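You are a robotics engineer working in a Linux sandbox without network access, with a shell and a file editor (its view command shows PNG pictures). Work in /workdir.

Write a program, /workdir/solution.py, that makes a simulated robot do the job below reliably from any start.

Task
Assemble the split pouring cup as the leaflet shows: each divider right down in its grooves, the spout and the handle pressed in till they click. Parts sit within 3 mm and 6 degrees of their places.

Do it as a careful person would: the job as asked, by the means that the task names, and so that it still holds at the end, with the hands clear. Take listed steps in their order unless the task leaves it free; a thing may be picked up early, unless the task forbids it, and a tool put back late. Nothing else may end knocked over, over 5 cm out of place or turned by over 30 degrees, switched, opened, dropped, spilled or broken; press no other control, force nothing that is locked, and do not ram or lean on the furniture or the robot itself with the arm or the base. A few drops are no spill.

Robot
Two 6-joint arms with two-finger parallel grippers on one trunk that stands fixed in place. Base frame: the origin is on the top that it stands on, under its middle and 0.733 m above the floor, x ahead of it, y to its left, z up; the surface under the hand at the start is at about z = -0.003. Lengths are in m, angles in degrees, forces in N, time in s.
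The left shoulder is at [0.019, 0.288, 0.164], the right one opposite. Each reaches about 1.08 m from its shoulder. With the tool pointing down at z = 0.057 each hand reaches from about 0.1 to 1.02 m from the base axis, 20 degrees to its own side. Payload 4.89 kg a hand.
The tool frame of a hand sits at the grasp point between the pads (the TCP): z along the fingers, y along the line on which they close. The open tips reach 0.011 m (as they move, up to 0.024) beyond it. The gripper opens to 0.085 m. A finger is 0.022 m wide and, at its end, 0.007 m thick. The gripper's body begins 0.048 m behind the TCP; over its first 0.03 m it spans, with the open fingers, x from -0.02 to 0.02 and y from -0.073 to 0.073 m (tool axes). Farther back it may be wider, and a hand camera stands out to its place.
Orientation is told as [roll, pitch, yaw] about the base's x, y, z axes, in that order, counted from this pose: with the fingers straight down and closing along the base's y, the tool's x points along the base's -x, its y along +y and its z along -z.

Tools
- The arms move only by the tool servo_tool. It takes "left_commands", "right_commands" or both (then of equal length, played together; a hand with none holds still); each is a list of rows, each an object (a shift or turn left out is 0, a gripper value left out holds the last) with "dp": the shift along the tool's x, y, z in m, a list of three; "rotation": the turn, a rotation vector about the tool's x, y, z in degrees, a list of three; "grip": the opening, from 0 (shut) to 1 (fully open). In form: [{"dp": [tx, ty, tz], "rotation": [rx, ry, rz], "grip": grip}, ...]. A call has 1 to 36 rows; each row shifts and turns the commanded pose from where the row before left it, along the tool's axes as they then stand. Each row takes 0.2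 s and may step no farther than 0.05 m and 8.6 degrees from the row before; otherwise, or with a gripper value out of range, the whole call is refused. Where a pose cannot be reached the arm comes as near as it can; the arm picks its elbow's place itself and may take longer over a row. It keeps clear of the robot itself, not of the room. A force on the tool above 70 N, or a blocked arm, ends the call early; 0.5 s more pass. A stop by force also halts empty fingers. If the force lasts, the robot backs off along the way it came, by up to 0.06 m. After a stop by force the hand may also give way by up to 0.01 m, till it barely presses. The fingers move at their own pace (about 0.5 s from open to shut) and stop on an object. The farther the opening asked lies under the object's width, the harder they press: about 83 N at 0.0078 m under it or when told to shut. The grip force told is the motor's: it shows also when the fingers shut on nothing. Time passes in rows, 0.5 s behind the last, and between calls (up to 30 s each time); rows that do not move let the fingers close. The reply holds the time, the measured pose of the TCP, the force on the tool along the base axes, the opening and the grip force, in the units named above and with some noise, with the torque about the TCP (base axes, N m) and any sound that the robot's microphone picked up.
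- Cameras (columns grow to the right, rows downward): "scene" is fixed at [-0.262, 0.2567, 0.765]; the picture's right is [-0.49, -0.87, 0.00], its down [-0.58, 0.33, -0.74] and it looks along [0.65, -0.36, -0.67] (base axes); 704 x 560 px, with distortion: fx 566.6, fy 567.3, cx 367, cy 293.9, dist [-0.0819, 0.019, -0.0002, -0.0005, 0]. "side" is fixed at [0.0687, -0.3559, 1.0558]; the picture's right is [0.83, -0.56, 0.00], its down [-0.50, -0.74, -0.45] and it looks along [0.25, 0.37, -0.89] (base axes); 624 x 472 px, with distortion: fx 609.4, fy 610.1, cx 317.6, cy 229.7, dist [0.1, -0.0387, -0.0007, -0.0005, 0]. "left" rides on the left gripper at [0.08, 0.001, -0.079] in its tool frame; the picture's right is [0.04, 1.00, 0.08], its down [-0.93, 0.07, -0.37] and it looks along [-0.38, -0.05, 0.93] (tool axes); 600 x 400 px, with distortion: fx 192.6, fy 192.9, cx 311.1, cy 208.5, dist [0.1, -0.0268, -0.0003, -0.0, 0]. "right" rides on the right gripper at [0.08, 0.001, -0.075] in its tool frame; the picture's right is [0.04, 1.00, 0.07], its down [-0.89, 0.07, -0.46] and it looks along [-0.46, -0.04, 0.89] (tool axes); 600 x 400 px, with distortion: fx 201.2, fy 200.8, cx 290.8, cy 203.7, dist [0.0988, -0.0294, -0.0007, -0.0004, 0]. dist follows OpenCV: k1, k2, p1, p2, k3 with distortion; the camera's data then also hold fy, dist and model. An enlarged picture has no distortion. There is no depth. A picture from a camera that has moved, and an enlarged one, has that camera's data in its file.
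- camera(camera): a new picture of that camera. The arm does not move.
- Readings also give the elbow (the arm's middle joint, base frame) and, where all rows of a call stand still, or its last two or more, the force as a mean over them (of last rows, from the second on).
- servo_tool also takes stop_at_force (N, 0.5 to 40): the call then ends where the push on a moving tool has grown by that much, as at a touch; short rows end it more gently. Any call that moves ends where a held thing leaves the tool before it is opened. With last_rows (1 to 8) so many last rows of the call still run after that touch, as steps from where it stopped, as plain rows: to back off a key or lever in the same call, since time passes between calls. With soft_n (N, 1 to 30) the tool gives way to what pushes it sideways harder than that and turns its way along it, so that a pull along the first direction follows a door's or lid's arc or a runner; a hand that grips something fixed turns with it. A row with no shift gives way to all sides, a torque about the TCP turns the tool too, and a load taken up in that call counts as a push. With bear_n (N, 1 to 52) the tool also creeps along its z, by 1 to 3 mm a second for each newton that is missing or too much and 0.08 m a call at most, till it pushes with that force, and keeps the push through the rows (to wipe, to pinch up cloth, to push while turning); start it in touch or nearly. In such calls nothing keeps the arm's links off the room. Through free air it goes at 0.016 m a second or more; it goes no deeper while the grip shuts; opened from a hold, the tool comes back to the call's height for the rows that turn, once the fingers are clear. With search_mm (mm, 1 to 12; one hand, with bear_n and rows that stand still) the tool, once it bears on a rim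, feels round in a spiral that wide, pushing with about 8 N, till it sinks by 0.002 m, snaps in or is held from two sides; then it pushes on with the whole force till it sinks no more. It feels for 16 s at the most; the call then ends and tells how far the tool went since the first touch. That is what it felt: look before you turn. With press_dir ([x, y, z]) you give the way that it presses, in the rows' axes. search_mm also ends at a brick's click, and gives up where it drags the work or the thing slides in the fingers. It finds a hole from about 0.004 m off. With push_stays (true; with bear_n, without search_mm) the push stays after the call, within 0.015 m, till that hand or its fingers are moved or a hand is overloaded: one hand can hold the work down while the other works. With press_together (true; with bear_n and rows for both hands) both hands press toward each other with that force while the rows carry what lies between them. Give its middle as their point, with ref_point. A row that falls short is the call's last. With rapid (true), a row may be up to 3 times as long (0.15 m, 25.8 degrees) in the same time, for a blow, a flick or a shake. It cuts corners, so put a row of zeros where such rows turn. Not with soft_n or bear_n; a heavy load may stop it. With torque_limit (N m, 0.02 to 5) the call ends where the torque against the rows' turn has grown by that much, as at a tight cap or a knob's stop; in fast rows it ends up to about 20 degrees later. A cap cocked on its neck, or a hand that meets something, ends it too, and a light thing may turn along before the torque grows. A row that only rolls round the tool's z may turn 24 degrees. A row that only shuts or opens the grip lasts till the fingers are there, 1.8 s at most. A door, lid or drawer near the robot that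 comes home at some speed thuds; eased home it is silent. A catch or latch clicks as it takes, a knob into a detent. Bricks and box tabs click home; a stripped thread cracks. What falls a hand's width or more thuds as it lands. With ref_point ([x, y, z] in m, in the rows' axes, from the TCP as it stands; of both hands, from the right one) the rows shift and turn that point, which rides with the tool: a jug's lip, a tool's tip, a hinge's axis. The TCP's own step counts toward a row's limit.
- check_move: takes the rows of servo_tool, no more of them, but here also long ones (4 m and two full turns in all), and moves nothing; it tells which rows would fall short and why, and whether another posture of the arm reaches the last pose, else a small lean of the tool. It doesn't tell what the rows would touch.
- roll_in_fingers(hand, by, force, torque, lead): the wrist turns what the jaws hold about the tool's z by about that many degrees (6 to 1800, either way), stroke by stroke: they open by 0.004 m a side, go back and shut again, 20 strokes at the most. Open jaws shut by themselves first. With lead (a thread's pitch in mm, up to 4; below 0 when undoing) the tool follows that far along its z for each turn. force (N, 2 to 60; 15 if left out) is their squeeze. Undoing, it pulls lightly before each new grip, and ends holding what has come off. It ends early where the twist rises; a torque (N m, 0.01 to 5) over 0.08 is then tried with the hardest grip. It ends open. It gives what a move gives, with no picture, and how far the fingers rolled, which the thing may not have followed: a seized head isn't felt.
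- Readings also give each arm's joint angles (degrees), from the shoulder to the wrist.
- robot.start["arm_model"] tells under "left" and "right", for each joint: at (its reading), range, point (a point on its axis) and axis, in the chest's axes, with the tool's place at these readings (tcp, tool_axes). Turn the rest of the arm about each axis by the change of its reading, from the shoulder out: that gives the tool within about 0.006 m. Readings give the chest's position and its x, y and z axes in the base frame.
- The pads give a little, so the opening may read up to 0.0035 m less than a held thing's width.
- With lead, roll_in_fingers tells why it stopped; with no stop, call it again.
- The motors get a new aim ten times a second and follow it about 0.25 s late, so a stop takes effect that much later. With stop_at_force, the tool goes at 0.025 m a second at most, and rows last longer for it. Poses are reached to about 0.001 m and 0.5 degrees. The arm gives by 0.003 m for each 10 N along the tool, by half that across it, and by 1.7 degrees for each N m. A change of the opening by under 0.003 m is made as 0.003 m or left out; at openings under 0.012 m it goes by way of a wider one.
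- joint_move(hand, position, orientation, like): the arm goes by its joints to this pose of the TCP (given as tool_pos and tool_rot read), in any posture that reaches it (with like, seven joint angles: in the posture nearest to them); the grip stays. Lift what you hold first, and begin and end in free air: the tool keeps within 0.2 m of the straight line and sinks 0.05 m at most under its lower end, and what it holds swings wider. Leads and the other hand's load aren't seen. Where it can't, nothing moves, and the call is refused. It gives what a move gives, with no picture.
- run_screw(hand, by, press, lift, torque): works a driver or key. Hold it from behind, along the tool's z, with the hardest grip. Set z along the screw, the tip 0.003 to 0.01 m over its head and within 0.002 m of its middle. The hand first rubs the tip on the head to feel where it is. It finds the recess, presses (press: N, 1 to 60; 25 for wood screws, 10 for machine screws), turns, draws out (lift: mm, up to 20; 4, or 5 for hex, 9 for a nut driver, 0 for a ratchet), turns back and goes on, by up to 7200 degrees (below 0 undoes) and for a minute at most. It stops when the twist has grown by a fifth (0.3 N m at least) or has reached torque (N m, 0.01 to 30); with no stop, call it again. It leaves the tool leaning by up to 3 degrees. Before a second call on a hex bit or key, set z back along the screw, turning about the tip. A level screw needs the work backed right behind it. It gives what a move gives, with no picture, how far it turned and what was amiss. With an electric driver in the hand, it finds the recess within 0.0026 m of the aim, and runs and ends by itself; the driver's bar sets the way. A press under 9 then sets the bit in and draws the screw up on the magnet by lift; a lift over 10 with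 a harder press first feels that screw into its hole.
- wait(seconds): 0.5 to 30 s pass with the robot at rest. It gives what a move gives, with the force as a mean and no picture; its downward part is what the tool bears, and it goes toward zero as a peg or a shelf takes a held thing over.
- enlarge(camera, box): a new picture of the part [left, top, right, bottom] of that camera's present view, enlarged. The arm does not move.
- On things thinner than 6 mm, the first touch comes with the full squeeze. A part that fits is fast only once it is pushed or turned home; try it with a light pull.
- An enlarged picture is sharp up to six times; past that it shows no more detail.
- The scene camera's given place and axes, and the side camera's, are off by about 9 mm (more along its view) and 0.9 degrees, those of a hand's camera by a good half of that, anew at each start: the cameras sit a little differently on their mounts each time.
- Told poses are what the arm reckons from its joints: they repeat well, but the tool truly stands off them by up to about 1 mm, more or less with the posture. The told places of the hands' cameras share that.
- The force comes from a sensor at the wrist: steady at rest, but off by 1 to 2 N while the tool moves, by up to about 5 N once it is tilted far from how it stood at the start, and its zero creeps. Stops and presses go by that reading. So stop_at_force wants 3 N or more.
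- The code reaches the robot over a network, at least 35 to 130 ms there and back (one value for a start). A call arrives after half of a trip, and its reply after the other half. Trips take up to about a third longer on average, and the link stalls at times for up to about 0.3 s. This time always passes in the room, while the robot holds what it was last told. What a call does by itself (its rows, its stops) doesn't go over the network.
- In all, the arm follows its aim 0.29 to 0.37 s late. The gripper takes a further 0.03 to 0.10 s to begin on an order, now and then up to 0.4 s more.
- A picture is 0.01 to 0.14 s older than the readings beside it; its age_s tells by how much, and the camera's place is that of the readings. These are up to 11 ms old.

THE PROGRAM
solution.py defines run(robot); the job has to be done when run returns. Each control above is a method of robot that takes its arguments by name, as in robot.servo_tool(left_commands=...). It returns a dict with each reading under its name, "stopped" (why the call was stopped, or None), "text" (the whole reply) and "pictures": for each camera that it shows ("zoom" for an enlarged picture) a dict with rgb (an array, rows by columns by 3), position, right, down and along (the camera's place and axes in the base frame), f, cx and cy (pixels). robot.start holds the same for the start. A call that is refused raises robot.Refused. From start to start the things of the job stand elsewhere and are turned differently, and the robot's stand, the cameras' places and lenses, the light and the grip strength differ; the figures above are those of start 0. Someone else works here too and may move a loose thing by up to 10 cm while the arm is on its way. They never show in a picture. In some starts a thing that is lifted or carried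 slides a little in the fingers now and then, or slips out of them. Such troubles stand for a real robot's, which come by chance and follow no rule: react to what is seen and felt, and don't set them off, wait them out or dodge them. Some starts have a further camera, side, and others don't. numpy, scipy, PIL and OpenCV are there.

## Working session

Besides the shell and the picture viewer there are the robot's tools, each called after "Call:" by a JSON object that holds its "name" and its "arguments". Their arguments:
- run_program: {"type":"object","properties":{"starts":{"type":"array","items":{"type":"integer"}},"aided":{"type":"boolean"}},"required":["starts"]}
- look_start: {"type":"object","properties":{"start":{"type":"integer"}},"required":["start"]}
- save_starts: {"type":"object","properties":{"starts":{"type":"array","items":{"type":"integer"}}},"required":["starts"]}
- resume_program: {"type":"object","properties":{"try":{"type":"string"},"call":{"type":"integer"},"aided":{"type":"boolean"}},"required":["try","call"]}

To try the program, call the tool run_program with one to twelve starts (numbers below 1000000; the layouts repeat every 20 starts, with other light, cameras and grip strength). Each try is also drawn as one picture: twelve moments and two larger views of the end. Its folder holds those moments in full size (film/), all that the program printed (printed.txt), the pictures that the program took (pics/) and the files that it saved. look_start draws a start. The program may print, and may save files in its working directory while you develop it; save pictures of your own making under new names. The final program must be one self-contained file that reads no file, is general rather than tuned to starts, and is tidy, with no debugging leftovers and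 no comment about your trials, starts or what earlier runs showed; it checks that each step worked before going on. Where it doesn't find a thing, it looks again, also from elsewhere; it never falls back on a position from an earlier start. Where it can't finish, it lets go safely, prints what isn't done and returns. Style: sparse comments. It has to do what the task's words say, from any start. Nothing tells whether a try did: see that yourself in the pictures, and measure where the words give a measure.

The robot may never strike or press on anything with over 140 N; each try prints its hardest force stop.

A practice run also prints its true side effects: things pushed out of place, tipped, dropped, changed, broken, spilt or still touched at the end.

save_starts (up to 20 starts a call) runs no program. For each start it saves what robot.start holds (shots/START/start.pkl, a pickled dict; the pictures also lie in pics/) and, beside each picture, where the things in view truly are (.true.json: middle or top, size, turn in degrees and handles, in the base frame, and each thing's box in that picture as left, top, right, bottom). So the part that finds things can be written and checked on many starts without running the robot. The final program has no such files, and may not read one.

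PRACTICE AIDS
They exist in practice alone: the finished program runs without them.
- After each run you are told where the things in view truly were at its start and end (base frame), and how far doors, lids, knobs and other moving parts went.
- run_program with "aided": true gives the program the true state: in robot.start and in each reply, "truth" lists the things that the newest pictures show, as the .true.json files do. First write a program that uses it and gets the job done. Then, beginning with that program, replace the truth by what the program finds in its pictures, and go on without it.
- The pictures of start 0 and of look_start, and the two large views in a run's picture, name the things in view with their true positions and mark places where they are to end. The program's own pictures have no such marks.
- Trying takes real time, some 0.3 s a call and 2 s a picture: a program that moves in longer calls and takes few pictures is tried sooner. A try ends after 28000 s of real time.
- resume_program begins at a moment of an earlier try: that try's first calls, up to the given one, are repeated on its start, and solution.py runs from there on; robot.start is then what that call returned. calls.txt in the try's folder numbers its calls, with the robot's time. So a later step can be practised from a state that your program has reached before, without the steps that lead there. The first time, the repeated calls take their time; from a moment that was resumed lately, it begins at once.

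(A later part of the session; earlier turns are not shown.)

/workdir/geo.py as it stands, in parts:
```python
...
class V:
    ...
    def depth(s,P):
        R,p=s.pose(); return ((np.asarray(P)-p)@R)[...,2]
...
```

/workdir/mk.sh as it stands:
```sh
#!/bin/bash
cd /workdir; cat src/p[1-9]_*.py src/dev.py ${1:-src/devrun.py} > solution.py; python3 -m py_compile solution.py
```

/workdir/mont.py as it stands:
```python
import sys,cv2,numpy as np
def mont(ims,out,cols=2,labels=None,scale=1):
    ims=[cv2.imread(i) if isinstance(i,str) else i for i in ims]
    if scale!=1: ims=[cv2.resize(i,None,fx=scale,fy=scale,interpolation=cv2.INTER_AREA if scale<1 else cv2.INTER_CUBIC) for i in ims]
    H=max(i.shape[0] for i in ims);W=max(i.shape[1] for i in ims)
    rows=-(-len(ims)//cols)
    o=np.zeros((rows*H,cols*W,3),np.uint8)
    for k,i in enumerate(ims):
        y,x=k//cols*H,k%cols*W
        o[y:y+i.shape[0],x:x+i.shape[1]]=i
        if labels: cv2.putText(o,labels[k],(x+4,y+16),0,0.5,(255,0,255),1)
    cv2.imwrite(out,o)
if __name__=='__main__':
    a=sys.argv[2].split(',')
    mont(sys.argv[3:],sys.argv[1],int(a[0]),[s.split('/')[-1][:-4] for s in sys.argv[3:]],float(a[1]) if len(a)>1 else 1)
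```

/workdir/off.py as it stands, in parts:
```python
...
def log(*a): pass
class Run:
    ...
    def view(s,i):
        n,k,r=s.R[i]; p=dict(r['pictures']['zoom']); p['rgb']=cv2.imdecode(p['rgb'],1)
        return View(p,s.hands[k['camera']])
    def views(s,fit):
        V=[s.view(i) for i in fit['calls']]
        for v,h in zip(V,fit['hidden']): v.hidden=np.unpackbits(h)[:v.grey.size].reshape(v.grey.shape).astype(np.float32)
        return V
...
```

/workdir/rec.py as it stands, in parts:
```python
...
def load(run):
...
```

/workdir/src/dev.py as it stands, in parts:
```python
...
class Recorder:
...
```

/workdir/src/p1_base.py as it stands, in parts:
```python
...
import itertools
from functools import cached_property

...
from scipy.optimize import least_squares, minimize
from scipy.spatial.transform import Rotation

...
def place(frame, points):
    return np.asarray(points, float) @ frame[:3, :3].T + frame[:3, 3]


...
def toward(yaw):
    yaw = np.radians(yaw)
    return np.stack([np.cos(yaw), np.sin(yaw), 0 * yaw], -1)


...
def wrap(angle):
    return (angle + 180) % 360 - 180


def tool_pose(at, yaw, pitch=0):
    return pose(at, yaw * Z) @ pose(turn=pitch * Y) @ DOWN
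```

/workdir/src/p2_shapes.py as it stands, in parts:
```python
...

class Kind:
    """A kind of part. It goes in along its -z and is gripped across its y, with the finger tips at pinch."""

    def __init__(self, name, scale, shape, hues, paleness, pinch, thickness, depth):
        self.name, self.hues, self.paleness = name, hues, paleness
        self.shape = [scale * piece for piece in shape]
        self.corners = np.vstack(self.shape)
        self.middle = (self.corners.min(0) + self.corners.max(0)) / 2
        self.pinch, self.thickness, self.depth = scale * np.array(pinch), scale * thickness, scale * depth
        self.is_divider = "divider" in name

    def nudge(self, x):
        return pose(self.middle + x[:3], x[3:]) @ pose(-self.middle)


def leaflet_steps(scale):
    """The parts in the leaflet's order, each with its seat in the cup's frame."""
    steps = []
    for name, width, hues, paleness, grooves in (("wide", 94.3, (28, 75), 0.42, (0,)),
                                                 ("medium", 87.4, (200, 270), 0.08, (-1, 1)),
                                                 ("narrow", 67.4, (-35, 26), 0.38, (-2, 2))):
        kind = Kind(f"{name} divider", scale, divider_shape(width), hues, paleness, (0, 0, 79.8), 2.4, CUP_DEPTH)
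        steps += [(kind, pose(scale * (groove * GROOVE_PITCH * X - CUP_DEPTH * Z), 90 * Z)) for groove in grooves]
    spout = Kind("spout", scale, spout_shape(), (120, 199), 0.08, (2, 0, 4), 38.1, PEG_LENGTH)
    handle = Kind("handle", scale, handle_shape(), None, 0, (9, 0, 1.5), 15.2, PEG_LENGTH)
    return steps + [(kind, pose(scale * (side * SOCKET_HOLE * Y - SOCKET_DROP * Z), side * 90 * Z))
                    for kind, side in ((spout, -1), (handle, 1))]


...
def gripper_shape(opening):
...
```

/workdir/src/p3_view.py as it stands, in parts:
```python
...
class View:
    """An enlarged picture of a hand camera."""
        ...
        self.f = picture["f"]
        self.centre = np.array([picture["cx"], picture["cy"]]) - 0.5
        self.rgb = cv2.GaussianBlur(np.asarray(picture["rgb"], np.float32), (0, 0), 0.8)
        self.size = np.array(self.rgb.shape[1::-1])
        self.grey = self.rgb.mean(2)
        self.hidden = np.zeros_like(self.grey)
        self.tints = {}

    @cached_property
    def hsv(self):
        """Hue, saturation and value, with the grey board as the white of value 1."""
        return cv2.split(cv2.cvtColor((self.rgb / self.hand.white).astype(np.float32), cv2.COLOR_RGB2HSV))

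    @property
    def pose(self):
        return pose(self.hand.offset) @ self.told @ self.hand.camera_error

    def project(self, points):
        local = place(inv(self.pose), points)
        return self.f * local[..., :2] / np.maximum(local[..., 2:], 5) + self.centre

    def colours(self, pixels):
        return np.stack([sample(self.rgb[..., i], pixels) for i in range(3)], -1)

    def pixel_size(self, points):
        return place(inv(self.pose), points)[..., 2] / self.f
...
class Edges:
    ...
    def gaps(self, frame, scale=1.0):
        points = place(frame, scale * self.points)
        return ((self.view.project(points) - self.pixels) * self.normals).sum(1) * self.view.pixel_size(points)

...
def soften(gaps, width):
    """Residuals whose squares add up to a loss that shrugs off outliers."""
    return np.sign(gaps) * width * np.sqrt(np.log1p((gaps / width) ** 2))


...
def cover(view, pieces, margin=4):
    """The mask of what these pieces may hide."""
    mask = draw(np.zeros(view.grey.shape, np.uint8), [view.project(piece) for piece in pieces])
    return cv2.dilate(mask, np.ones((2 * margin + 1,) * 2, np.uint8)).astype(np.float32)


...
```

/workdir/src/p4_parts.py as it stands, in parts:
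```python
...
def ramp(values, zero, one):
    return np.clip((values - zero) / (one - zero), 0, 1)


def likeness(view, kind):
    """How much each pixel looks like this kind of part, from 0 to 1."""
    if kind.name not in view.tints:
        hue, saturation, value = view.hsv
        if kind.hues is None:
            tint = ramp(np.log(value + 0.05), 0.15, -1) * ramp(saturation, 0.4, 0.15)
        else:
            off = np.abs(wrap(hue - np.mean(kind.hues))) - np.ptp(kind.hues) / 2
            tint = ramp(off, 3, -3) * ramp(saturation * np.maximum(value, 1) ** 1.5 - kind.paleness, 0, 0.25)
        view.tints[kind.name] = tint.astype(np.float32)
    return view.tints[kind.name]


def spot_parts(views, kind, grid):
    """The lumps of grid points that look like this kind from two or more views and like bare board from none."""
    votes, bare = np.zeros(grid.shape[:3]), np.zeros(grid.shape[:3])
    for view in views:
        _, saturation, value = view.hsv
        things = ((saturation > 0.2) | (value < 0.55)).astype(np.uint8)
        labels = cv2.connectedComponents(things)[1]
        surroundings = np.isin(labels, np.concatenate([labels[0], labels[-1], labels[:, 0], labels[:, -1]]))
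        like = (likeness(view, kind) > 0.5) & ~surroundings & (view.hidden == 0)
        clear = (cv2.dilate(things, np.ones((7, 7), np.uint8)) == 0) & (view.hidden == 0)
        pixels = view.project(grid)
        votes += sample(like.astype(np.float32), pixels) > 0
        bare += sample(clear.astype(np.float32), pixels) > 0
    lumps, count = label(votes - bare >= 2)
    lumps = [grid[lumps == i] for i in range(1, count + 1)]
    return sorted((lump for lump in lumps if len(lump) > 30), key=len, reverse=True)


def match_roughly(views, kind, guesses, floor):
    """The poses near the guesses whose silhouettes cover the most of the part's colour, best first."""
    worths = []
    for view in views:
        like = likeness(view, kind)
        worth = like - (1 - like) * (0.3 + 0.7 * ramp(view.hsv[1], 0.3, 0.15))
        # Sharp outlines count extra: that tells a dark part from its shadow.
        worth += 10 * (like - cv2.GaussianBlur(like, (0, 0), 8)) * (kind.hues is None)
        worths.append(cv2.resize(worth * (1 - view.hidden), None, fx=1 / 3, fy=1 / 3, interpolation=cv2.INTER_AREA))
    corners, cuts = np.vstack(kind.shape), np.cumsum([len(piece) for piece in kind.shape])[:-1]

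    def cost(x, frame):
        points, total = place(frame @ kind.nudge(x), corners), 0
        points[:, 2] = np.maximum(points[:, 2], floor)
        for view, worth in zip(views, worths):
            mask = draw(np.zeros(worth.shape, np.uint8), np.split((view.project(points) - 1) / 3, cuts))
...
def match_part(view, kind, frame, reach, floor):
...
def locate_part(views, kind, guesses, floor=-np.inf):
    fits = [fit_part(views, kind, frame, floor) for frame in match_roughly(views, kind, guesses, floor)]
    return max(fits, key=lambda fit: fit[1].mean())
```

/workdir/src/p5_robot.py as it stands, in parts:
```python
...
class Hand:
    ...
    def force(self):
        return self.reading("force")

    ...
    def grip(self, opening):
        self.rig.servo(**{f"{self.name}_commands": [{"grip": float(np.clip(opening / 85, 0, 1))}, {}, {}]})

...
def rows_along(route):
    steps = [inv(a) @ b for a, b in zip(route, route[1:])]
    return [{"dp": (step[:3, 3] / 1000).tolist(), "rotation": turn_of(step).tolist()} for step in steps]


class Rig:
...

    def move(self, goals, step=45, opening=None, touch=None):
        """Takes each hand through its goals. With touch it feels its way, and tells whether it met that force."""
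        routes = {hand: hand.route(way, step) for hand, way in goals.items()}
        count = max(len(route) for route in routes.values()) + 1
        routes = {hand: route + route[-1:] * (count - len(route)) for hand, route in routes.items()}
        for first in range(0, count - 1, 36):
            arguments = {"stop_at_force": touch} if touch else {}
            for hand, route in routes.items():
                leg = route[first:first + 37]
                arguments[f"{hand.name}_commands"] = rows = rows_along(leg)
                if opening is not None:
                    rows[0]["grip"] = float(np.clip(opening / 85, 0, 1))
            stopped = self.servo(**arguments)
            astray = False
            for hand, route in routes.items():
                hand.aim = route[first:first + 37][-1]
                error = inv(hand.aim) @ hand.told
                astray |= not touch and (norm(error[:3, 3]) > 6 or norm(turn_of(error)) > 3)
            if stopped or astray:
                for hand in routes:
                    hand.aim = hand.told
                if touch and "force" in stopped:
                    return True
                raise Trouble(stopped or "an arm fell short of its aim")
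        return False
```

View /workdir/v/a.png

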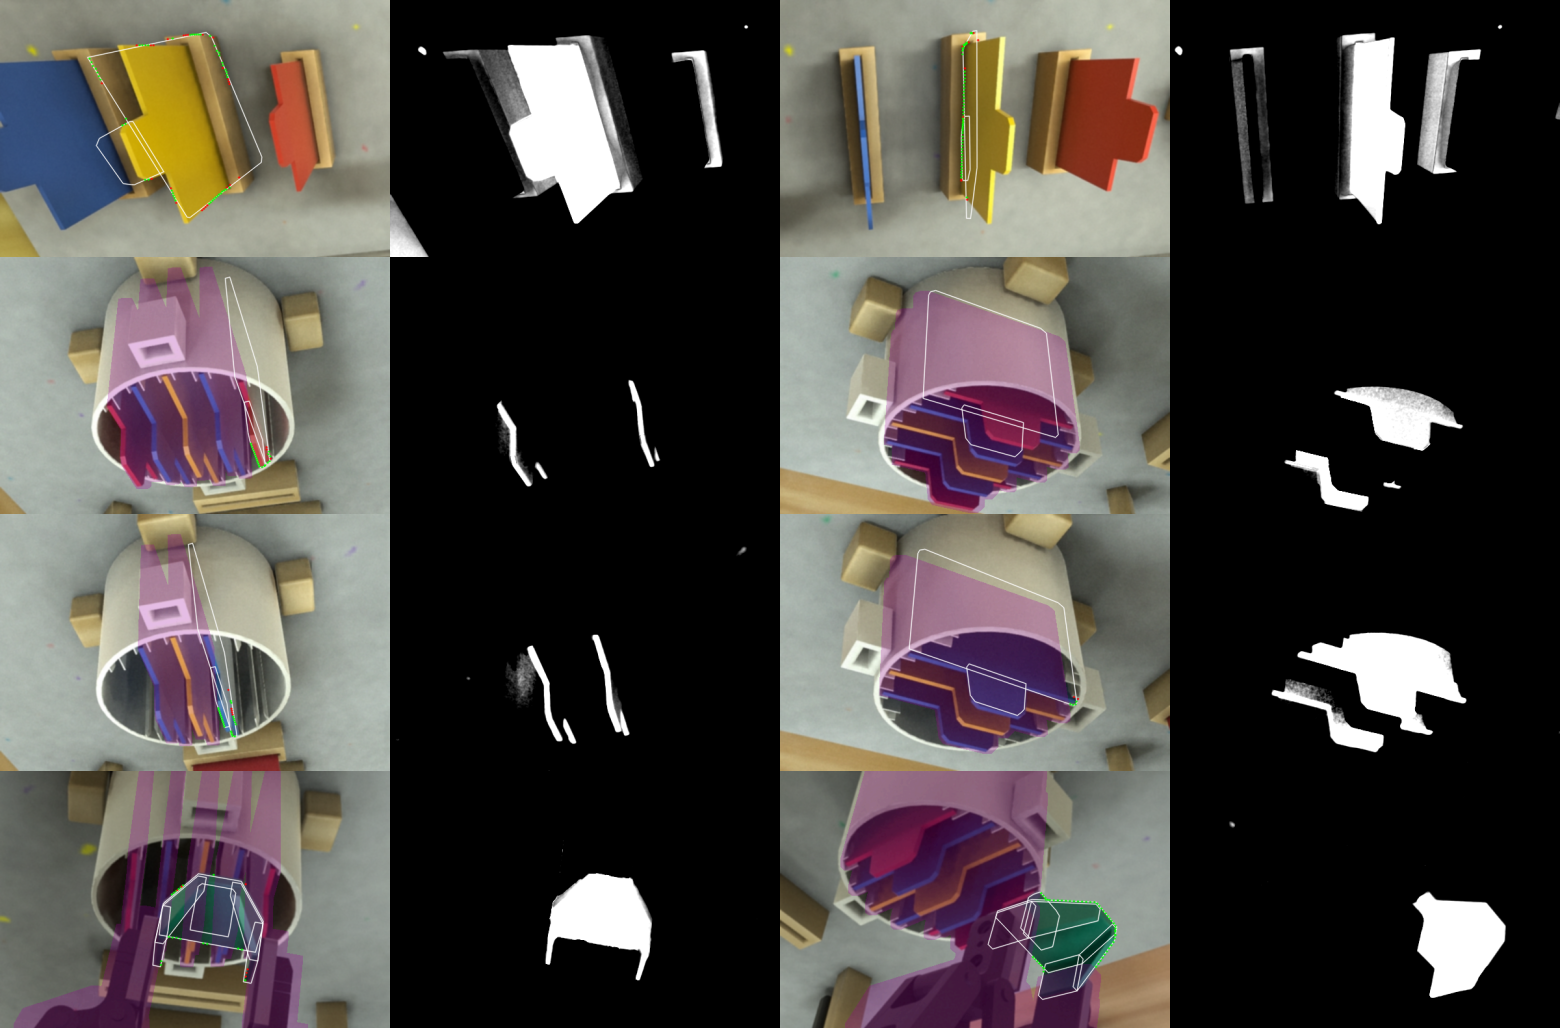

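```bash
cd /workdir && python3 - <<'E'
p='/workdir/src/p4_parts.py'; s=open(p).read()
a=s.index("def likeness"); b=s.index("def spot_parts")
s=s[:a]+'''def purity(view, colour):
    hue, _, value = view.hsv
    strong, weak = (view.balanced[..., "rgb".index(channel)] for channel in colour.channels)
    off = np.abs(wrap(hue - np.mean(colour.hues))) - np.ptp(colour.hues) / 2
    return ramp(off, 3, -3) * (strong - weak) / (value + 0.02)


def likeness(view, kind):
    """How much each pixel looks like this kind of part, from 0 to 1."""
    key = kind.name, kind.vivid
    if key not in view.tints:
        _, saturation, value = view.hsv
        if kind.colour:
            tint = ramp(purity(view, kind.colour) * np.maximum(value, 1) ** 1.5, kind.vivid - 0.14, kind.vivid)
        else:
            tint = ramp(np.log(value + 0.05), 0.15, -1) * ramp(saturation, 0.4, 0.15)
        view.tints[key] = tint.astype(np.float32)
    return view.tints[key]


def tune_colour(views, kind):
    """Asks for as pure a colour as the part shows, which keeps wood from passing for yellow or red."""
    if kind.colour:
        shown = max(np.percentile(purity(view, kind.colour), 96) for view in views)
        kind.vivid = np.clip(0.78 * shown, *kind.colour.vivid)


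'''+s[b:]
s=s.replace("(kind.hues is None)","(not kind.colour)")
open(p,'w').write(s)
p='/workdir/src/p2_shapes.py'; s=open(p).read()
s=s.replace('''class Kind:''','''Colour = namedtuple("Colour", "hues channels vivid")
YELLOW, BLUE = Colour((24, 90), "gb", (0.34, 0.6)), Colour((200, 270), "br", (0.25, 0.25))
RED, GREEN = Colour((-50, 28), "rg", (0.44, 0.55)), Colour((110, 199), "gr", (0.25, 0.25))


class Kind:''')
s=s.replace('''shape, hues, paleness, pinch, thickness, depth):
        self.name, self.hues, self.paleness = name, hues, paleness
''','''shape, colour, pinch, thickness, depth):
        self.name, self.colour, self.vivid = name, colour, colour and colour.vivid[0]
''')
s=s.replace('''    for name, width, hues, paleness, grooves in (("wide", 94.3, (28, 75), 0.42, (0,)),
                                                 ("medium", 87.4, (200, 270), 0.08, (-1, 1)),
                                                 ("narrow", 67.4, (-35, 26), 0.38, (-2, 2))):
''','''    for name, width, colour, grooves in (("wide", 94.3, YELLOW, (0,)), ("medium", 87.4, BLUE, (-1, 1)),
                                         ("narrow", 67.4, RED, (-2, 2))):
''').replace("hues, paleness, (0, 0","colour, (0, 0").replace("(120, 199), 0.08,","GREEN,").replace("None, 0, (9","None, (9")
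open(p,'w').write(s)
p='/workdir/src/p1_base.py'; s=open(p).read()
s=s.replace("from functools","from collections import namedtuple\nfrom functools"); open(p,'w').write(s)
p='/workdir/src/p3_view.py'; s=open(p).read()
a=s.index("    @cached_property"); b=s.index("    @property")
s=s[:a]+'''    @cached_property
    def balanced(self):
        """The colours, with the grey board at (1, 1, 1)."""
        return (self.rgb / self.hand.white).astype(np.float32)

    @cached_property
    def hsv(self):
        return cv2.split(cv2.cvtColor(self.balanced, cv2.COLOR_RGB2HSV))

'''+s[b:]
open(p,'w').write(s)
E
cat > t4.py <<'E'
from off import *
import pickle
# old close-ups and in-hand pictures, for the shape fit
ims=[]
for f in sorted(glob.glob('runs/005_start9/held_*.pkl')):
    d=pickle.load(open(f,'rb')); print(f.split('/')[-1],end=' ')
    if 'spout' in f or 'handle' in f: ims.append(np.ascontiguousarray(d['rgb'][...,::-1]))
print([k for k in d],len(ims))
mont(ims,'v/a.png',4,scale=0.65)
E
python3 t4.py
```

```text
held_handle0.pkl held_handle1.pkl held_handle2.pkl held_handle3.pkl held_handle4.pkl held_medium0.pkl held_medium1.pkl held_narrow0.pkl held_narrow1.pkl held_spout0.pkl held_spout1.pkl held_spout2.pkl held_spout3.pkl held_spout4.pkl held_wide0.pkl held_wide1.pkl ['position', 'right', 'down', 'along', 'f', 'cx', 'cy', 'age_s', 'rgb', 'hand', 'tool', 'width', 'truth'] 10
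```

View /workdir/v/a.png

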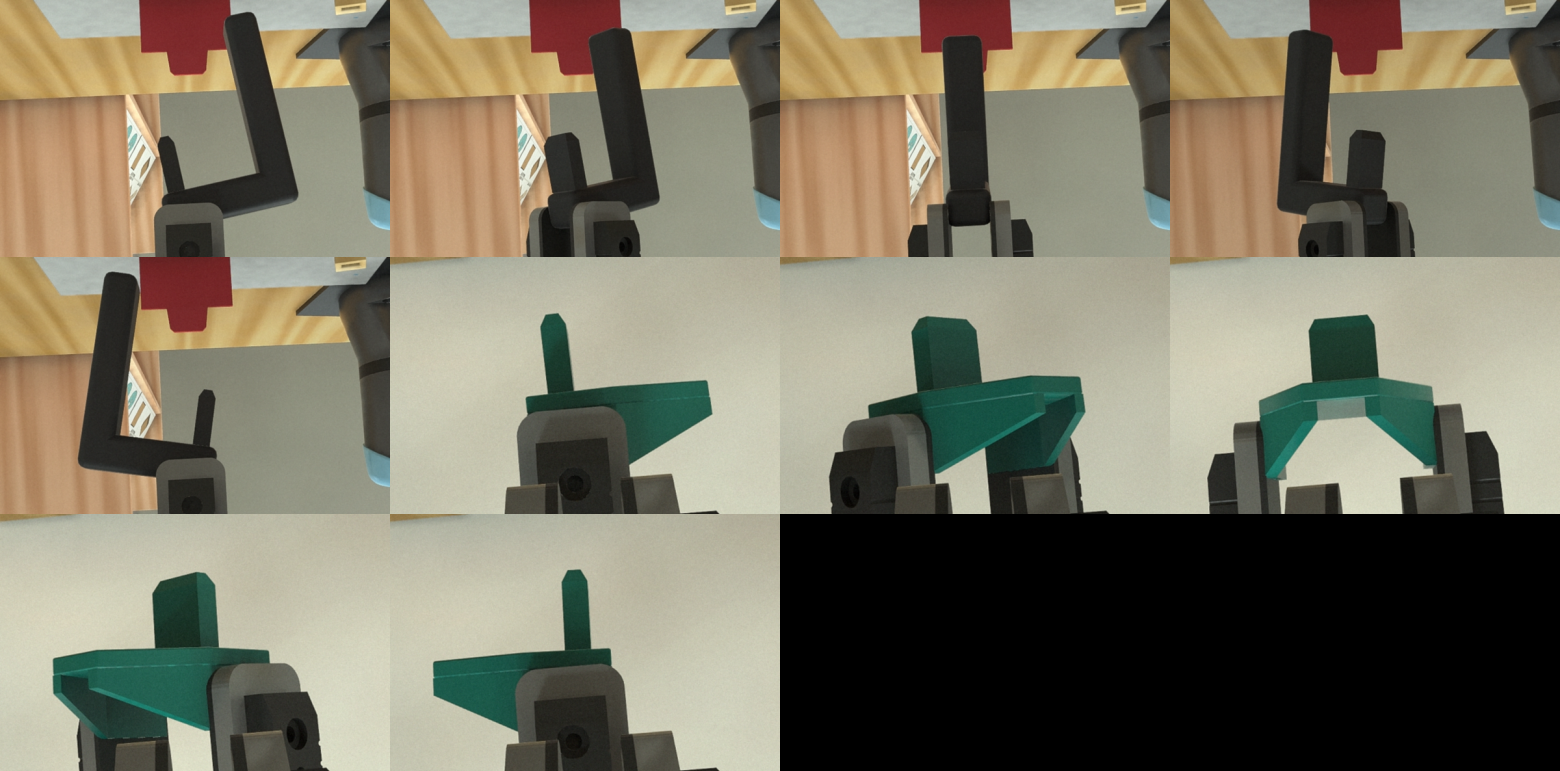

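```bash
cd /workdir && cat > fitshape.py <<'E'
from off import *
import inspect
cal=np.load('cal9.npy')
def old_views(name):
    V=[]
    for f in sorted(glob.glob(f'runs/005_start9/held_{name}*.pkl')):
        d=pickle.load(open(f,'rb')); e=cal[:6] if d['hand']=='left' else cal[6:12]
        h=types.SimpleNamespace(offset=np.zeros(3),camera_error=pose(e[:3],e[3:]),white=np.array([150,150,135.]))
        v=View(d,h); t=d['tool']; t=t[[k for k in t if k!=d['hand']][0]]; T=np.eye(4); T[:3,3]=np.array(t[0])*1000; T[:3,:3]=t[1]
        v.told=inv(T)@v.told; w=d['width']; w=w[[k for k in w if k!=d['hand']][0]]
        v.hidden=cover(v,gripper_shape(w*1000),8); V.append(v)
    return V
def labelled(v,k,f,reach,floor):
    m=match_part(v,k,f,reach,floor); C=np.vstack(k.shape); W=np.zeros((len(m.points),len(C))); best=np.full(len(W),9.); o=0
    for p in k.shape:
        h=cv2.convexHull(v.project(place(f,p)).astype(np.float32),returnPoints=False)[:,0]+o; o+=len(p)
        for a,b in zip(h,np.roll(h,-1)):
            t=((m.points-C[a])@(C[b]-C[a])/norm(C[b]-C[a])**2).clip(0,1); e=norm(C[a]+t[:,None]*(C[b]-C[a])-m.points,axis=1); s=e<best-1e-9
            W[s]=0; W[s,a]=1-t[s]; W[s,b]=t[s]; best[s]=e[s]
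    return m,W
name=sys.argv[1]; fn={'spout':spout_shape,'handle':handle_shape}[name]; k0=np.array(fn.__defaults__[0],float)
sets=[]; K=[k for k,_ in leaflet_steps(1.) if k.name==name][0]
V=old_views(name); f,sh=locate_part(V,K,[inv(tool_pose(K.pinch+23*Z,a)) for a in (0,180)]); print(sh); sets.append([V,f,1.,-1e9,3])
for r in sys.argv[2:]:
    d=Run(r)
    for F in d.fits:
        if F['name']==name and F['tag'] in('find','held') and min(F['shares'])>0.5: sets.append([d.views(F),F['frame'],d.scale,place(F['frame'],(0,0,-1))[2] if F['tag']=='find' and name=='spout' else -1e9,1])
k=k0.copy()
for reach in (2.5,1.5,1.2,1,1):
    M=[]
    for V,f,s,fl,w in sets:
        K.shape=[p*s for p in fn(k)]; M.append([labelled(v,K,f,reach,fl) for v in V])
    nv=sum(len(m) for m in M); n=len(k); ns=len(sets)
    def res(x):
        C=np.vstack(fn(x[:n])); out=[(x[:n]-k0)*0.1,x[n+6*ns:]*1.0]; j=n+6*ns
        for i,((V,f,s,fl,w),ms) in enumerate(zip(sets,M)):
            for m,W in ms:
                m.points=W@C*s; out.append(np.sqrt(w)*soften(m.gaps(pose(x[j:j+3])@f@K.nudge(x[n+6*i:n+6*i+6])),reach/3)); j+=3
        return np.concatenate(out)
    x=least_squares(res,np.r_[k,np.zeros(6*ns+3*nv)],max_nfev=8).x; k=x[:n]
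    for i,S in enumerate(sets): S[1]=S[1]@K.nudge(x[n+6*i:n+6*i+6])
    print(k.round(2),np.median(np.abs(res(x))).round(3))
print(k0)
E
python3 fitshape.py spout 009_start9 010_start0; python3 fitshape.py handle
```

```text
[1.   0.94 0.97 0.91 0.91]
[-6.97 11.49 32.16 18.92  7.58  3.81 16.94  7.43  2.82  7.55  2.79 18.89] 0.253
[-6.99 11.53 32.12 18.91  7.61  3.72 16.95  7.46  2.85  7.56  2.79 18.92] 0.094
[-7.01 11.49 32.13 18.92  7.6   3.67 16.98  7.5   2.82  7.57  2.79 18.94] 0.083
[-7.   11.45 32.13 18.93  7.61  3.66 16.99  7.52  2.82  7.57  2.79 18.96] 0.073
[-7.01 11.45 32.13 18.93  7.61  3.65 16.98  7.53  2.81  7.57  2.79 18.96] 0.07
[-6.5  10.5  33.   19.05  7.7   3.5  17.5   7.    3.    7.5   2.9  18.5 ]
[0.66 0.6  0.92 0.71 0.65]
[ -5.28  28.7   39.59   7.43  11.9  -54.85   1.63   5.73   2.8   19.  ] 0.366
[ -5.32  28.64  39.6    7.43  11.97 -54.87   1.64   5.75   2.8   19.  ] 0.089
[ -5.33  28.63  39.6    7.43  11.98 -54.86   1.65   5.75   2.8   18.99] 0.073
[ -5.33  28.63  39.6    7.43  11.99 -54.85   1.65   5.74   2.8   18.99] 0.069
[ -5.34  28.63  39.6    7.43  11.98 -54.85   1.66   5.74   2.8   19.  ] 0.069
[ -5.3   28.3   40.3    7.55  12.   -55.3    1.3    5.5    2.9   18.5 ]
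```

```bash
cd /workdir && python3 - <<'E'
p='/workdir/src/p5_robot.py'; s=open(p).read()
a=s.index("    def move(self, goals, step=45")
s=s[:a]+'''    @staticmethod
    def routes(goals, step):
        routes = {hand: hand.route(way, step) for hand, way in goals.items()}
        count = max(len(route) for route in routes.values()) + 1
        return {hand: route + route[-1:] * (count - len(route)) for hand, route in routes.items()}, count

    def can_move(self, goals):
        routes, count = self.routes(goals, 45)
        picks = np.linspace(0, count - 1, min(count, 37)).round().astype(int)
        reply = self.robot.check_move(**{f"{hand.name}_commands": rows_along([route[i] for i in picks])
                                         for hand, route in routes.items()})
        return "fall short" not in reply["text"]

    def move(self, goals, step=45, opening=None, touch=None):
        """Takes each hand through its goals. With touch it feels its way, and tells whether it met that force."""
        routes, count = self.routes(goals, step)
'''+s[s.index("        for first in range(0, count - 1, 36):"):]
open(p,'w').write(s)
E
cat > ex7.py <<'E'
def run(robot):
    rig=Rig(Recorder(robot)); L,R=rig.hands
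    rig.move({L:[tool_pose((430,200,330),0)],R:[tool_pose((430,-200,330),0)]},opening=30)
    for th in (35,45,67,90):
      for yl,yr in((0,0),(-90,90),(-90,0),(90,-90),(-180,0)):
        o=[]
        for back in (60,40,30,20,10):
            g={h:[pose((440,0,230),-h.side*th*X)@tool_pose((0,0,0),y)@pose(-b*Z) for b in (120,back)] for h,y in((L,yl),(R,yr))}
            o.append(int(rig.can_move(g)))
        print(th,yl,yr,o)
E
./mk.sh ex7.py
```

```text
(no output)
```

Call:
{"name": "run_program", "arguments": {"starts": [9], "aided": true}}

```text
start 9: the program ran to its end; ended at 14 s after 104 calls; force stops 0; side effects: none; picture: runs/011_start9/film.png
truly, at the start (base frame, m): wide divider middle [0.436, -0.218, 0.058], turned -79.0 degrees; medium divider middle [0.365, 0.164, 0.058], turned -79.0 degrees; medium divider middle [0.449, -0.284, 0.058], turned -79.0 degrees; narrow divider middle [0.424, -0.153, 0.058], turned -79.0 degrees; narrow divider middle [0.352, 0.229, 0.058], turned -79.0 degrees; cup spout middle [0.328, -0.207, 0.046], turned -119.0 degrees; cup handle middle [0.24, 0.187, 0.05], turned -154.0 degrees; split cup leaflet middle [0.629, 0.028, 0.127], turned -80.0 degrees; split pouring cup middle [0.394, 0.007, 0.047], turned -169.0 degrees; split cup work board middle [0.366, 0.001, 0.033], turned -79.0 degrees
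truly, at the end (base frame, m): wide divider middle [0.436, -0.218, 0.058], turned -79.0 degrees; medium divider middle [0.365, 0.164, 0.058], turned -79.0 degrees; medium divider middle [0.449, -0.284, 0.058], turned -79.0 degrees; narrow divider middle [0.424, -0.153, 0.058], turned -79.0 degrees; narrow divider middle [0.352, 0.229, 0.058], turned -79.0 degrees; cup spout middle [0.328, -0.207, 0.046], turned -119.0 degrees; cup handle middle [0.24, 0.187, 0.05], turned -154.0 degrees; split pouring cup middle [0.394, 0.007, 0.047], turned -169.0 degrees; split cup leaflet middle [0.629, 0.028, 0.127], turned -80.0 degrees; split cup work board middle [0.366, 0.001, 0.033], turned -79.0 degrees
35 0 0 [1, 1, 1, 1, 1]
35 -90 90 [1, 1, 1, 1, 1]
35 -90 0 [1, 1, 1, 1, 1]
35 90 -90 [1, 1, 1, 1, 1]
35 -180 0 [1, 1, 1, 1, 1]
45 0 0 [1, 1, 1, 1, 1]
45 -90 90 [1, 1, 1, 1, 1]
45 -90 0 [1, 1, 1, 1, 1]
45 90 -90 [1, 1, 1, 1, 1]
45 -180 0 [1, 1, 1, 1, 1]
67 0 0 [1, 1, 1, 1, 1]
67 -90 90 [1, 1, 1, 1, 1]
67 -90 0 [1, 1, 1, 1, 1]
67 90 -90 [1, 1, 1, 1, 1]
67 -180 0 [0, 0, 0, 0, 0]
90 0 0 [1, 1, 1, 1, 1]
90 -90 90 [1, 1, 1, 1, 1]
90 -90 0 [1, 1, 1, 1, 1]
90 90 -90 [1, 1, 1, 1, 1]
90 -180 0 [0, 0, 0, 0, 0]
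```

```bash
cd /workdir && cut -c1-330 runs/011_start9/log.txt | awk 'NR%4==1' | head -14
```

```text
[75]    >> None ['left hand would fall short: row 23 (row 23: joint 6 at its end (1 is at the shoulder); short by 0.004 m and 8.0 degrees; another posture of the arm reaches the last pose)']
[79]    >> None ['left hand would fall short: row 23 (row 23: joint 6 at its end (1 is at the shoulder); short by 0.004 m and 8.0 degrees; another posture of the arm reaches the last pose)']
[103]    >> None ['left hand would fall short: row 23, 24 (row 23: joint 6 at its end (1 is at the shoulder); short by 0.004 m and 7.0 degrees; another posture of the arm reaches the last pose)']
```

```bash
cd /workdir && cat > src/p2_shapes.py <<'E'
# ---------------------------------------------------------------- shapes
# A shape is a list of convex pieces at nominal size; the kit's scale is measured on the cup.
# The cup's frame lies in the middle of its rim, with y toward the handle's socket.

RIM_OUT, RIM_IN, CUP_HEIGHT, CUP_DEPTH = 50.25, 47.45, 76.0, 72.2
SOCKET_DROP, SOCKET_END, SOCKET_HOLE, SPOUT_SOCKET, HANDLE_SOCKET = 3.6, 66.0, 58.15, 12.35, 10.4
GROOVE_PITCH, TAB_TOP, PEG_LENGTH, BOARD_THICKNESS, STAND_HEIGHT = 15.7, 90.3, 19.0, 15.0, 28.0


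def box(xs, ys, zs):
    return np.stack(np.meshgrid(xs, ys, zs, indexing="ij"), -1).reshape(-1, 3).astype(float)


def loft(*levels):
    """The hull of centred rectangles, each given as (half length, half width, height)."""
    return np.vstack([box((-x, x), (-y, y), z) for x, y, z in levels])


def rounded_box(xs, ys, zs, cut=1.65):
    spans = np.array([xs, ys, zs], float)
    return np.vstack([box(*(spans + np.outer(1 - axis, (cut, -cut)))) for axis in (X, Y, Z)])


def placed(frame, shape):
    return [place(frame, piece) for piece in shape]


def filled(shape, spacing):
    """Points all through the shape."""
    points = []
    for piece in shape:
        grid = box(*(np.linspace(a, b, int((b - a) / spacing) + 2) for a, b in zip(piece.min(0), piece.max(0))))
        faces = ConvexHull(piece).equations
        points += [piece, grid[(grid @ faces[:, :3].T + faces[:, 3]).max(1) < 0.1]]
    return np.vstack(points)


def cup_edges():
    """Points on the outline of the cup's bright top faces, and the way into the face from each."""
    ring = toward(np.arange(0, 360, 3.0))
    free = ring[np.abs(ring[:, 0]) > 0.28]
    points, inward = [RIM_OUT * free, RIM_IN * ring], [-free, ring]
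    for side, half in ((-1, SPOUT_SOCKET), (1, HANDLE_SOCKET)):
        along = side * np.linspace(53, SOCKET_END - 1, 10)
        for xs, ys, way in ((np.linspace(1 - half, half - 1, 10), side * SOCKET_END, -side * Y),
                            (half, along, -X), (-half, along, X)):
            points.append(box(xs, ys, -SOCKET_DROP))
            inward.append(np.tile(way, (10, 1)))
    return np.vstack(points), np.vstack(inward)


CUP_POINTS, CUP_INWARD = cup_edges()
CUP_SHAPE = [np.vstack([RIM_OUT * toward(np.arange(0, 360, 15)) - drop * Z for drop in (0, CUP_HEIGHT)]),
             box((-SPOUT_SOCKET, SPOUT_SOCKET), (-SOCKET_END, SOCKET_END), (-28, -SOCKET_DROP))]


def tip_reach(opening):
    """How far the finger tips stand beyond the TCP."""
    return np.interp(opening, (0, 15, 38, 50, 65, 75, 85), (24, 24, 23, 21.5, 18.3, 15.2, 11))


def gripper_shape(opening):
    gap, tip = opening / 2, tip_reach(opening)
    pad = box((-11, 11), (gap, gap + 7.5), (tip - 38, tip))
    back = box((-7.5, 7.5), (gap + 7, gap + 14), (tip - 38, tip - 7))
    knuckle = np.vstack([box((-14, 14), (gap, gap + 17), tip - 38), box((-20, 20), (gap, gap + 36), tip - 54)])
    link = np.vstack([box((-20, 20), (gap, gap + 36), tip - 54), box((-20, 20), (gap / 2, 52 + gap / 2), -60)])
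    body, camera = box((-38, 38), (-50, 50), (-140, -60)), box((38, 108), (-30, 30), (-110, -60))
    return [piece * (1, side, 1) for side in (-1, 1) for piece in (pad, back, knuckle, link)] + [body, camera]


def clashes(points, width, opening, margin):
    """How many of these points, in the tool's frame, the gripper meets as it closes from opening to width."""
    met = np.zeros(len(points), bool)
    for shut, wide in zip(gripper_shape(width + 2 * margin + 1), gripper_shape(opening)):
        swept = np.vstack([shut, wide])
        met |= ((points > swept.min(0) - margin) & (points < swept.max(0) + margin)).all(1)
    return met.sum()


# ---------------------------------------------------------------- the kit

Colour = namedtuple("Colour", "hues channels vivid")
YELLOW, BLUE = Colour((24, 90), "gb", (0.34, 0.6)), Colour((200, 270), "br", (0.25, 0.25))
RED, GREEN = Colour((-50, 28), "rg", (0.44, 0.55)), Colour((110, 199), "gr", (0.25, 0.25))

# A place to pinch a part: the fingers close along across, come along way, and reach past the point by a depth.
Pinch = namedtuple("Pinch", "point across way width depths leans")


class Grip:
    """One way to hold a part, as the tool's pose in the part's frame."""

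    def __init__(self, pinch, scale, depth, lean, roll):
        self.width = scale * pinch.width
        self.opening = min(self.width + (10 if self.width > 50 else 20), 85)
        self.cost = 4 * (pinch.depths[0] - depth) + 15 * abs(lean) / max(*pinch.leans, 1)
        frame = pose(scale * np.array(pinch.point))
        frame[:3, :3] = np.stack([np.cross(pinch.across, pinch.way), pinch.across, pinch.way], 1)
        self.tool = frame @ pose(turn=lean * Y) @ pose((depth - tip_reach(self.width)) * Z, roll * Z)


class Kind:
    """A kind of part. It goes in along its -z, held by the first pinch; the others serve to pick it up."""

    def __init__(self, name, scale, shape, colour, pinches, depth, crown):
        self.name, self.colour, self.vivid = name, colour, colour and colour.vivid[0]
        self.is_divider = "divider" in name
        self.depth, self.crown = scale * depth, scale * np.array(crown)
        self.shape = [scale * piece for piece in shape]
        self.corners, self.points = np.vstack(self.shape), filled(self.shape, 4)
        self.middle = (self.corners.min(0) + self.corners.max(0)) / 2
        grips = [[Grip(pinch, scale, *way) for way in itertools.product(pinch.depths, pinch.leans, (0, 180))]
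                 for pinch in pinches]
        self.grips = grips[0]
        self.spare_grips = [grip for grip in itertools.chain(*grips[1:])
                            if not clashes(place(inv(grip.tool), self.points), grip.width, grip.opening, 0.5)]

    def nudge(self, x):
        return pose(self.middle + x[:3], x[3:]) @ pose(-self.middle)


def divider(name, scale, width, colour):
    half = width / 2
    shape = [loft((half - 3, 0.5, 0), (half, 1.2, 3.3), (half, 1.2, CUP_DEPTH)),
             loft((15.1, 1.2, CUP_DEPTH - 1), (13.2, 1.2, TAB_TOP - 2.8), (10.8, 1.2, TAB_TOP))]
    leans = (-50, -25, 0, 25, 50)
    pinches = [Pinch((0, 0, 85), Y, -Z, 2.4, (5.2,), (-15, 0, 15)), Pinch((0, 0, 6), Y, Z, 2.4, (9,), leans)]
    for side in (-1, 1):
        pinches.append(Pinch((side * (half - 6), 0, 30), Y, -side * X, 2.4, (9,), leans))
        pinches += [Pinch((x, 0, CUP_DEPTH / 2), Z, side * Y, CUP_DEPTH, (7, 1.2), (-20, 0, 20)) for x in (-30, 30)]
        if width < 72:
            pinches += [Pinch((0, 0, z), X, side * Y, width, (7, 1.2), (-20, 0, 20)) for z in (16, 36, 56)]
    return Kind(f"{name} divider", scale, shape, colour, pinches, CUP_DEPTH, (0, 0, TAB_TOP))


def peg(half):
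    return loft((1.5, half - 1.3, -PEG_LENGTH), (2.8, half, 2.5 - PEG_LENGTH), (2.8, half, 1))


def spout(scale):
    rear, knee, nose = (-7, 18.95, 17), (11.45, 18.95, 17), (32.1, 7.6, 7.5)
    floor = np.vstack([box(x, (-y, y), (0, 3.65)) for x, y, _ in (rear, knee, nose)])
    walls = [np.vstack([box(x, (side * y, side * (y - 2.8)), (1, z)) for x, y, z in ends])
             for side in (-1, 1) for ends in ((rear, knee), (knee, nose))]
    pinches = [Pinch((2, 0, 10.5), Y, -Z, 37.9, (6,), (-15, 0, 15))]
    pinches += [Pinch((0, 0, -14), across, Z, width, (5, 2), range(-90, 91, 15))
                for across, width in ((X, 5.6), (Y, 15.1))]
    return Kind("spout", scale, [peg(7.55), floor] + walls, GREEN, pinches, PEG_LENGTH, (2, 0, 3.65))


def handle(scale):
    shape = [peg(5.75), rounded_box((-5.35, 39.6), (-7.45, 7.45), (0, 12)),
             rounded_box((28.6, 39.6), (-7.45, 7.45), (-54.85, 12))]
    pinches = [Pinch((10, 0, 6.5), Y, -Z, 14.9, (4.5,), (-15, 0, 15))]
    pinches += [Pinch((34.1, 0, z), across, Z, width, (5, 2), range(-135, 136, 15))
                for across, width in ((X, 11), (Y, 14.9)) for z in (-30, -46)]
    return Kind("handle", scale, shape, None, pinches, PEG_LENGTH, (2, 0, 12))


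def leaflet_steps(scale):
    """The parts in the leaflet's order, each with its seat in the cup's frame."""
    steps = []
    for kind, grooves in ((divider("wide", scale, 94.3, YELLOW), (0,)),
                          (divider("medium", scale, 87.4, BLUE), (-1, 1)),
                          (divider("narrow", scale, 67.4, RED), (-2, 2))):
        steps += [(kind, pose(scale * (groove * GROOVE_PITCH * X - CUP_DEPTH * Z), 90 * Z)) for groove in grooves]
    return steps + [(kind, pose(scale * (side * SOCKET_HOLE * Y - SOCKET_DROP * Z), side * 90 * Z))
                    for kind, side in ((spout(scale), -1), (handle(scale), 1))]


E
python3 - <<'E'
p='/workdir/src/p1_base.py'; s=open(p).read()
s=s.replace("from scipy.spatial.transform","from scipy.spatial import ConvexHull\nfrom scipy.spatial.transform"); open(p,'w').write(s)
E
cat > t5.py <<'E'
from off import *
import time
t=time.time(); S=leaflet_steps(1.); print(time.time()-t)
for k in {k.name:k for k,_ in S}.values():
    t=time.time(); ok=[]
    for g in k.spare_grips:
        pts=filled(gripper_shape(g.width),6)
        ok.append(sum(clashes(place(inv(m.tool)@g.tool,pts),m.width,m.opening,2)==0 for m in k.grips))
    print(k.name,len(k.grips),len(k.spare_grips),np.bincount(ok),round(time.time()-t,1))
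E
python3 t5.py
```

```text
0.5807058811187744
wide divider 6 78 [10  0  8  0  4  2 54] 1.3
medium divider 6 78 [10  0  8  2  2  2 54] 1.3
narrow divider 6 150 [ 22   0   8   2   2   2 114] 2.5
spout 6 104 [ 0  0  0  0  8  4 92] 1.8
handle 6 288 [ 40   4   2   2  10  10 220] 4.9
```

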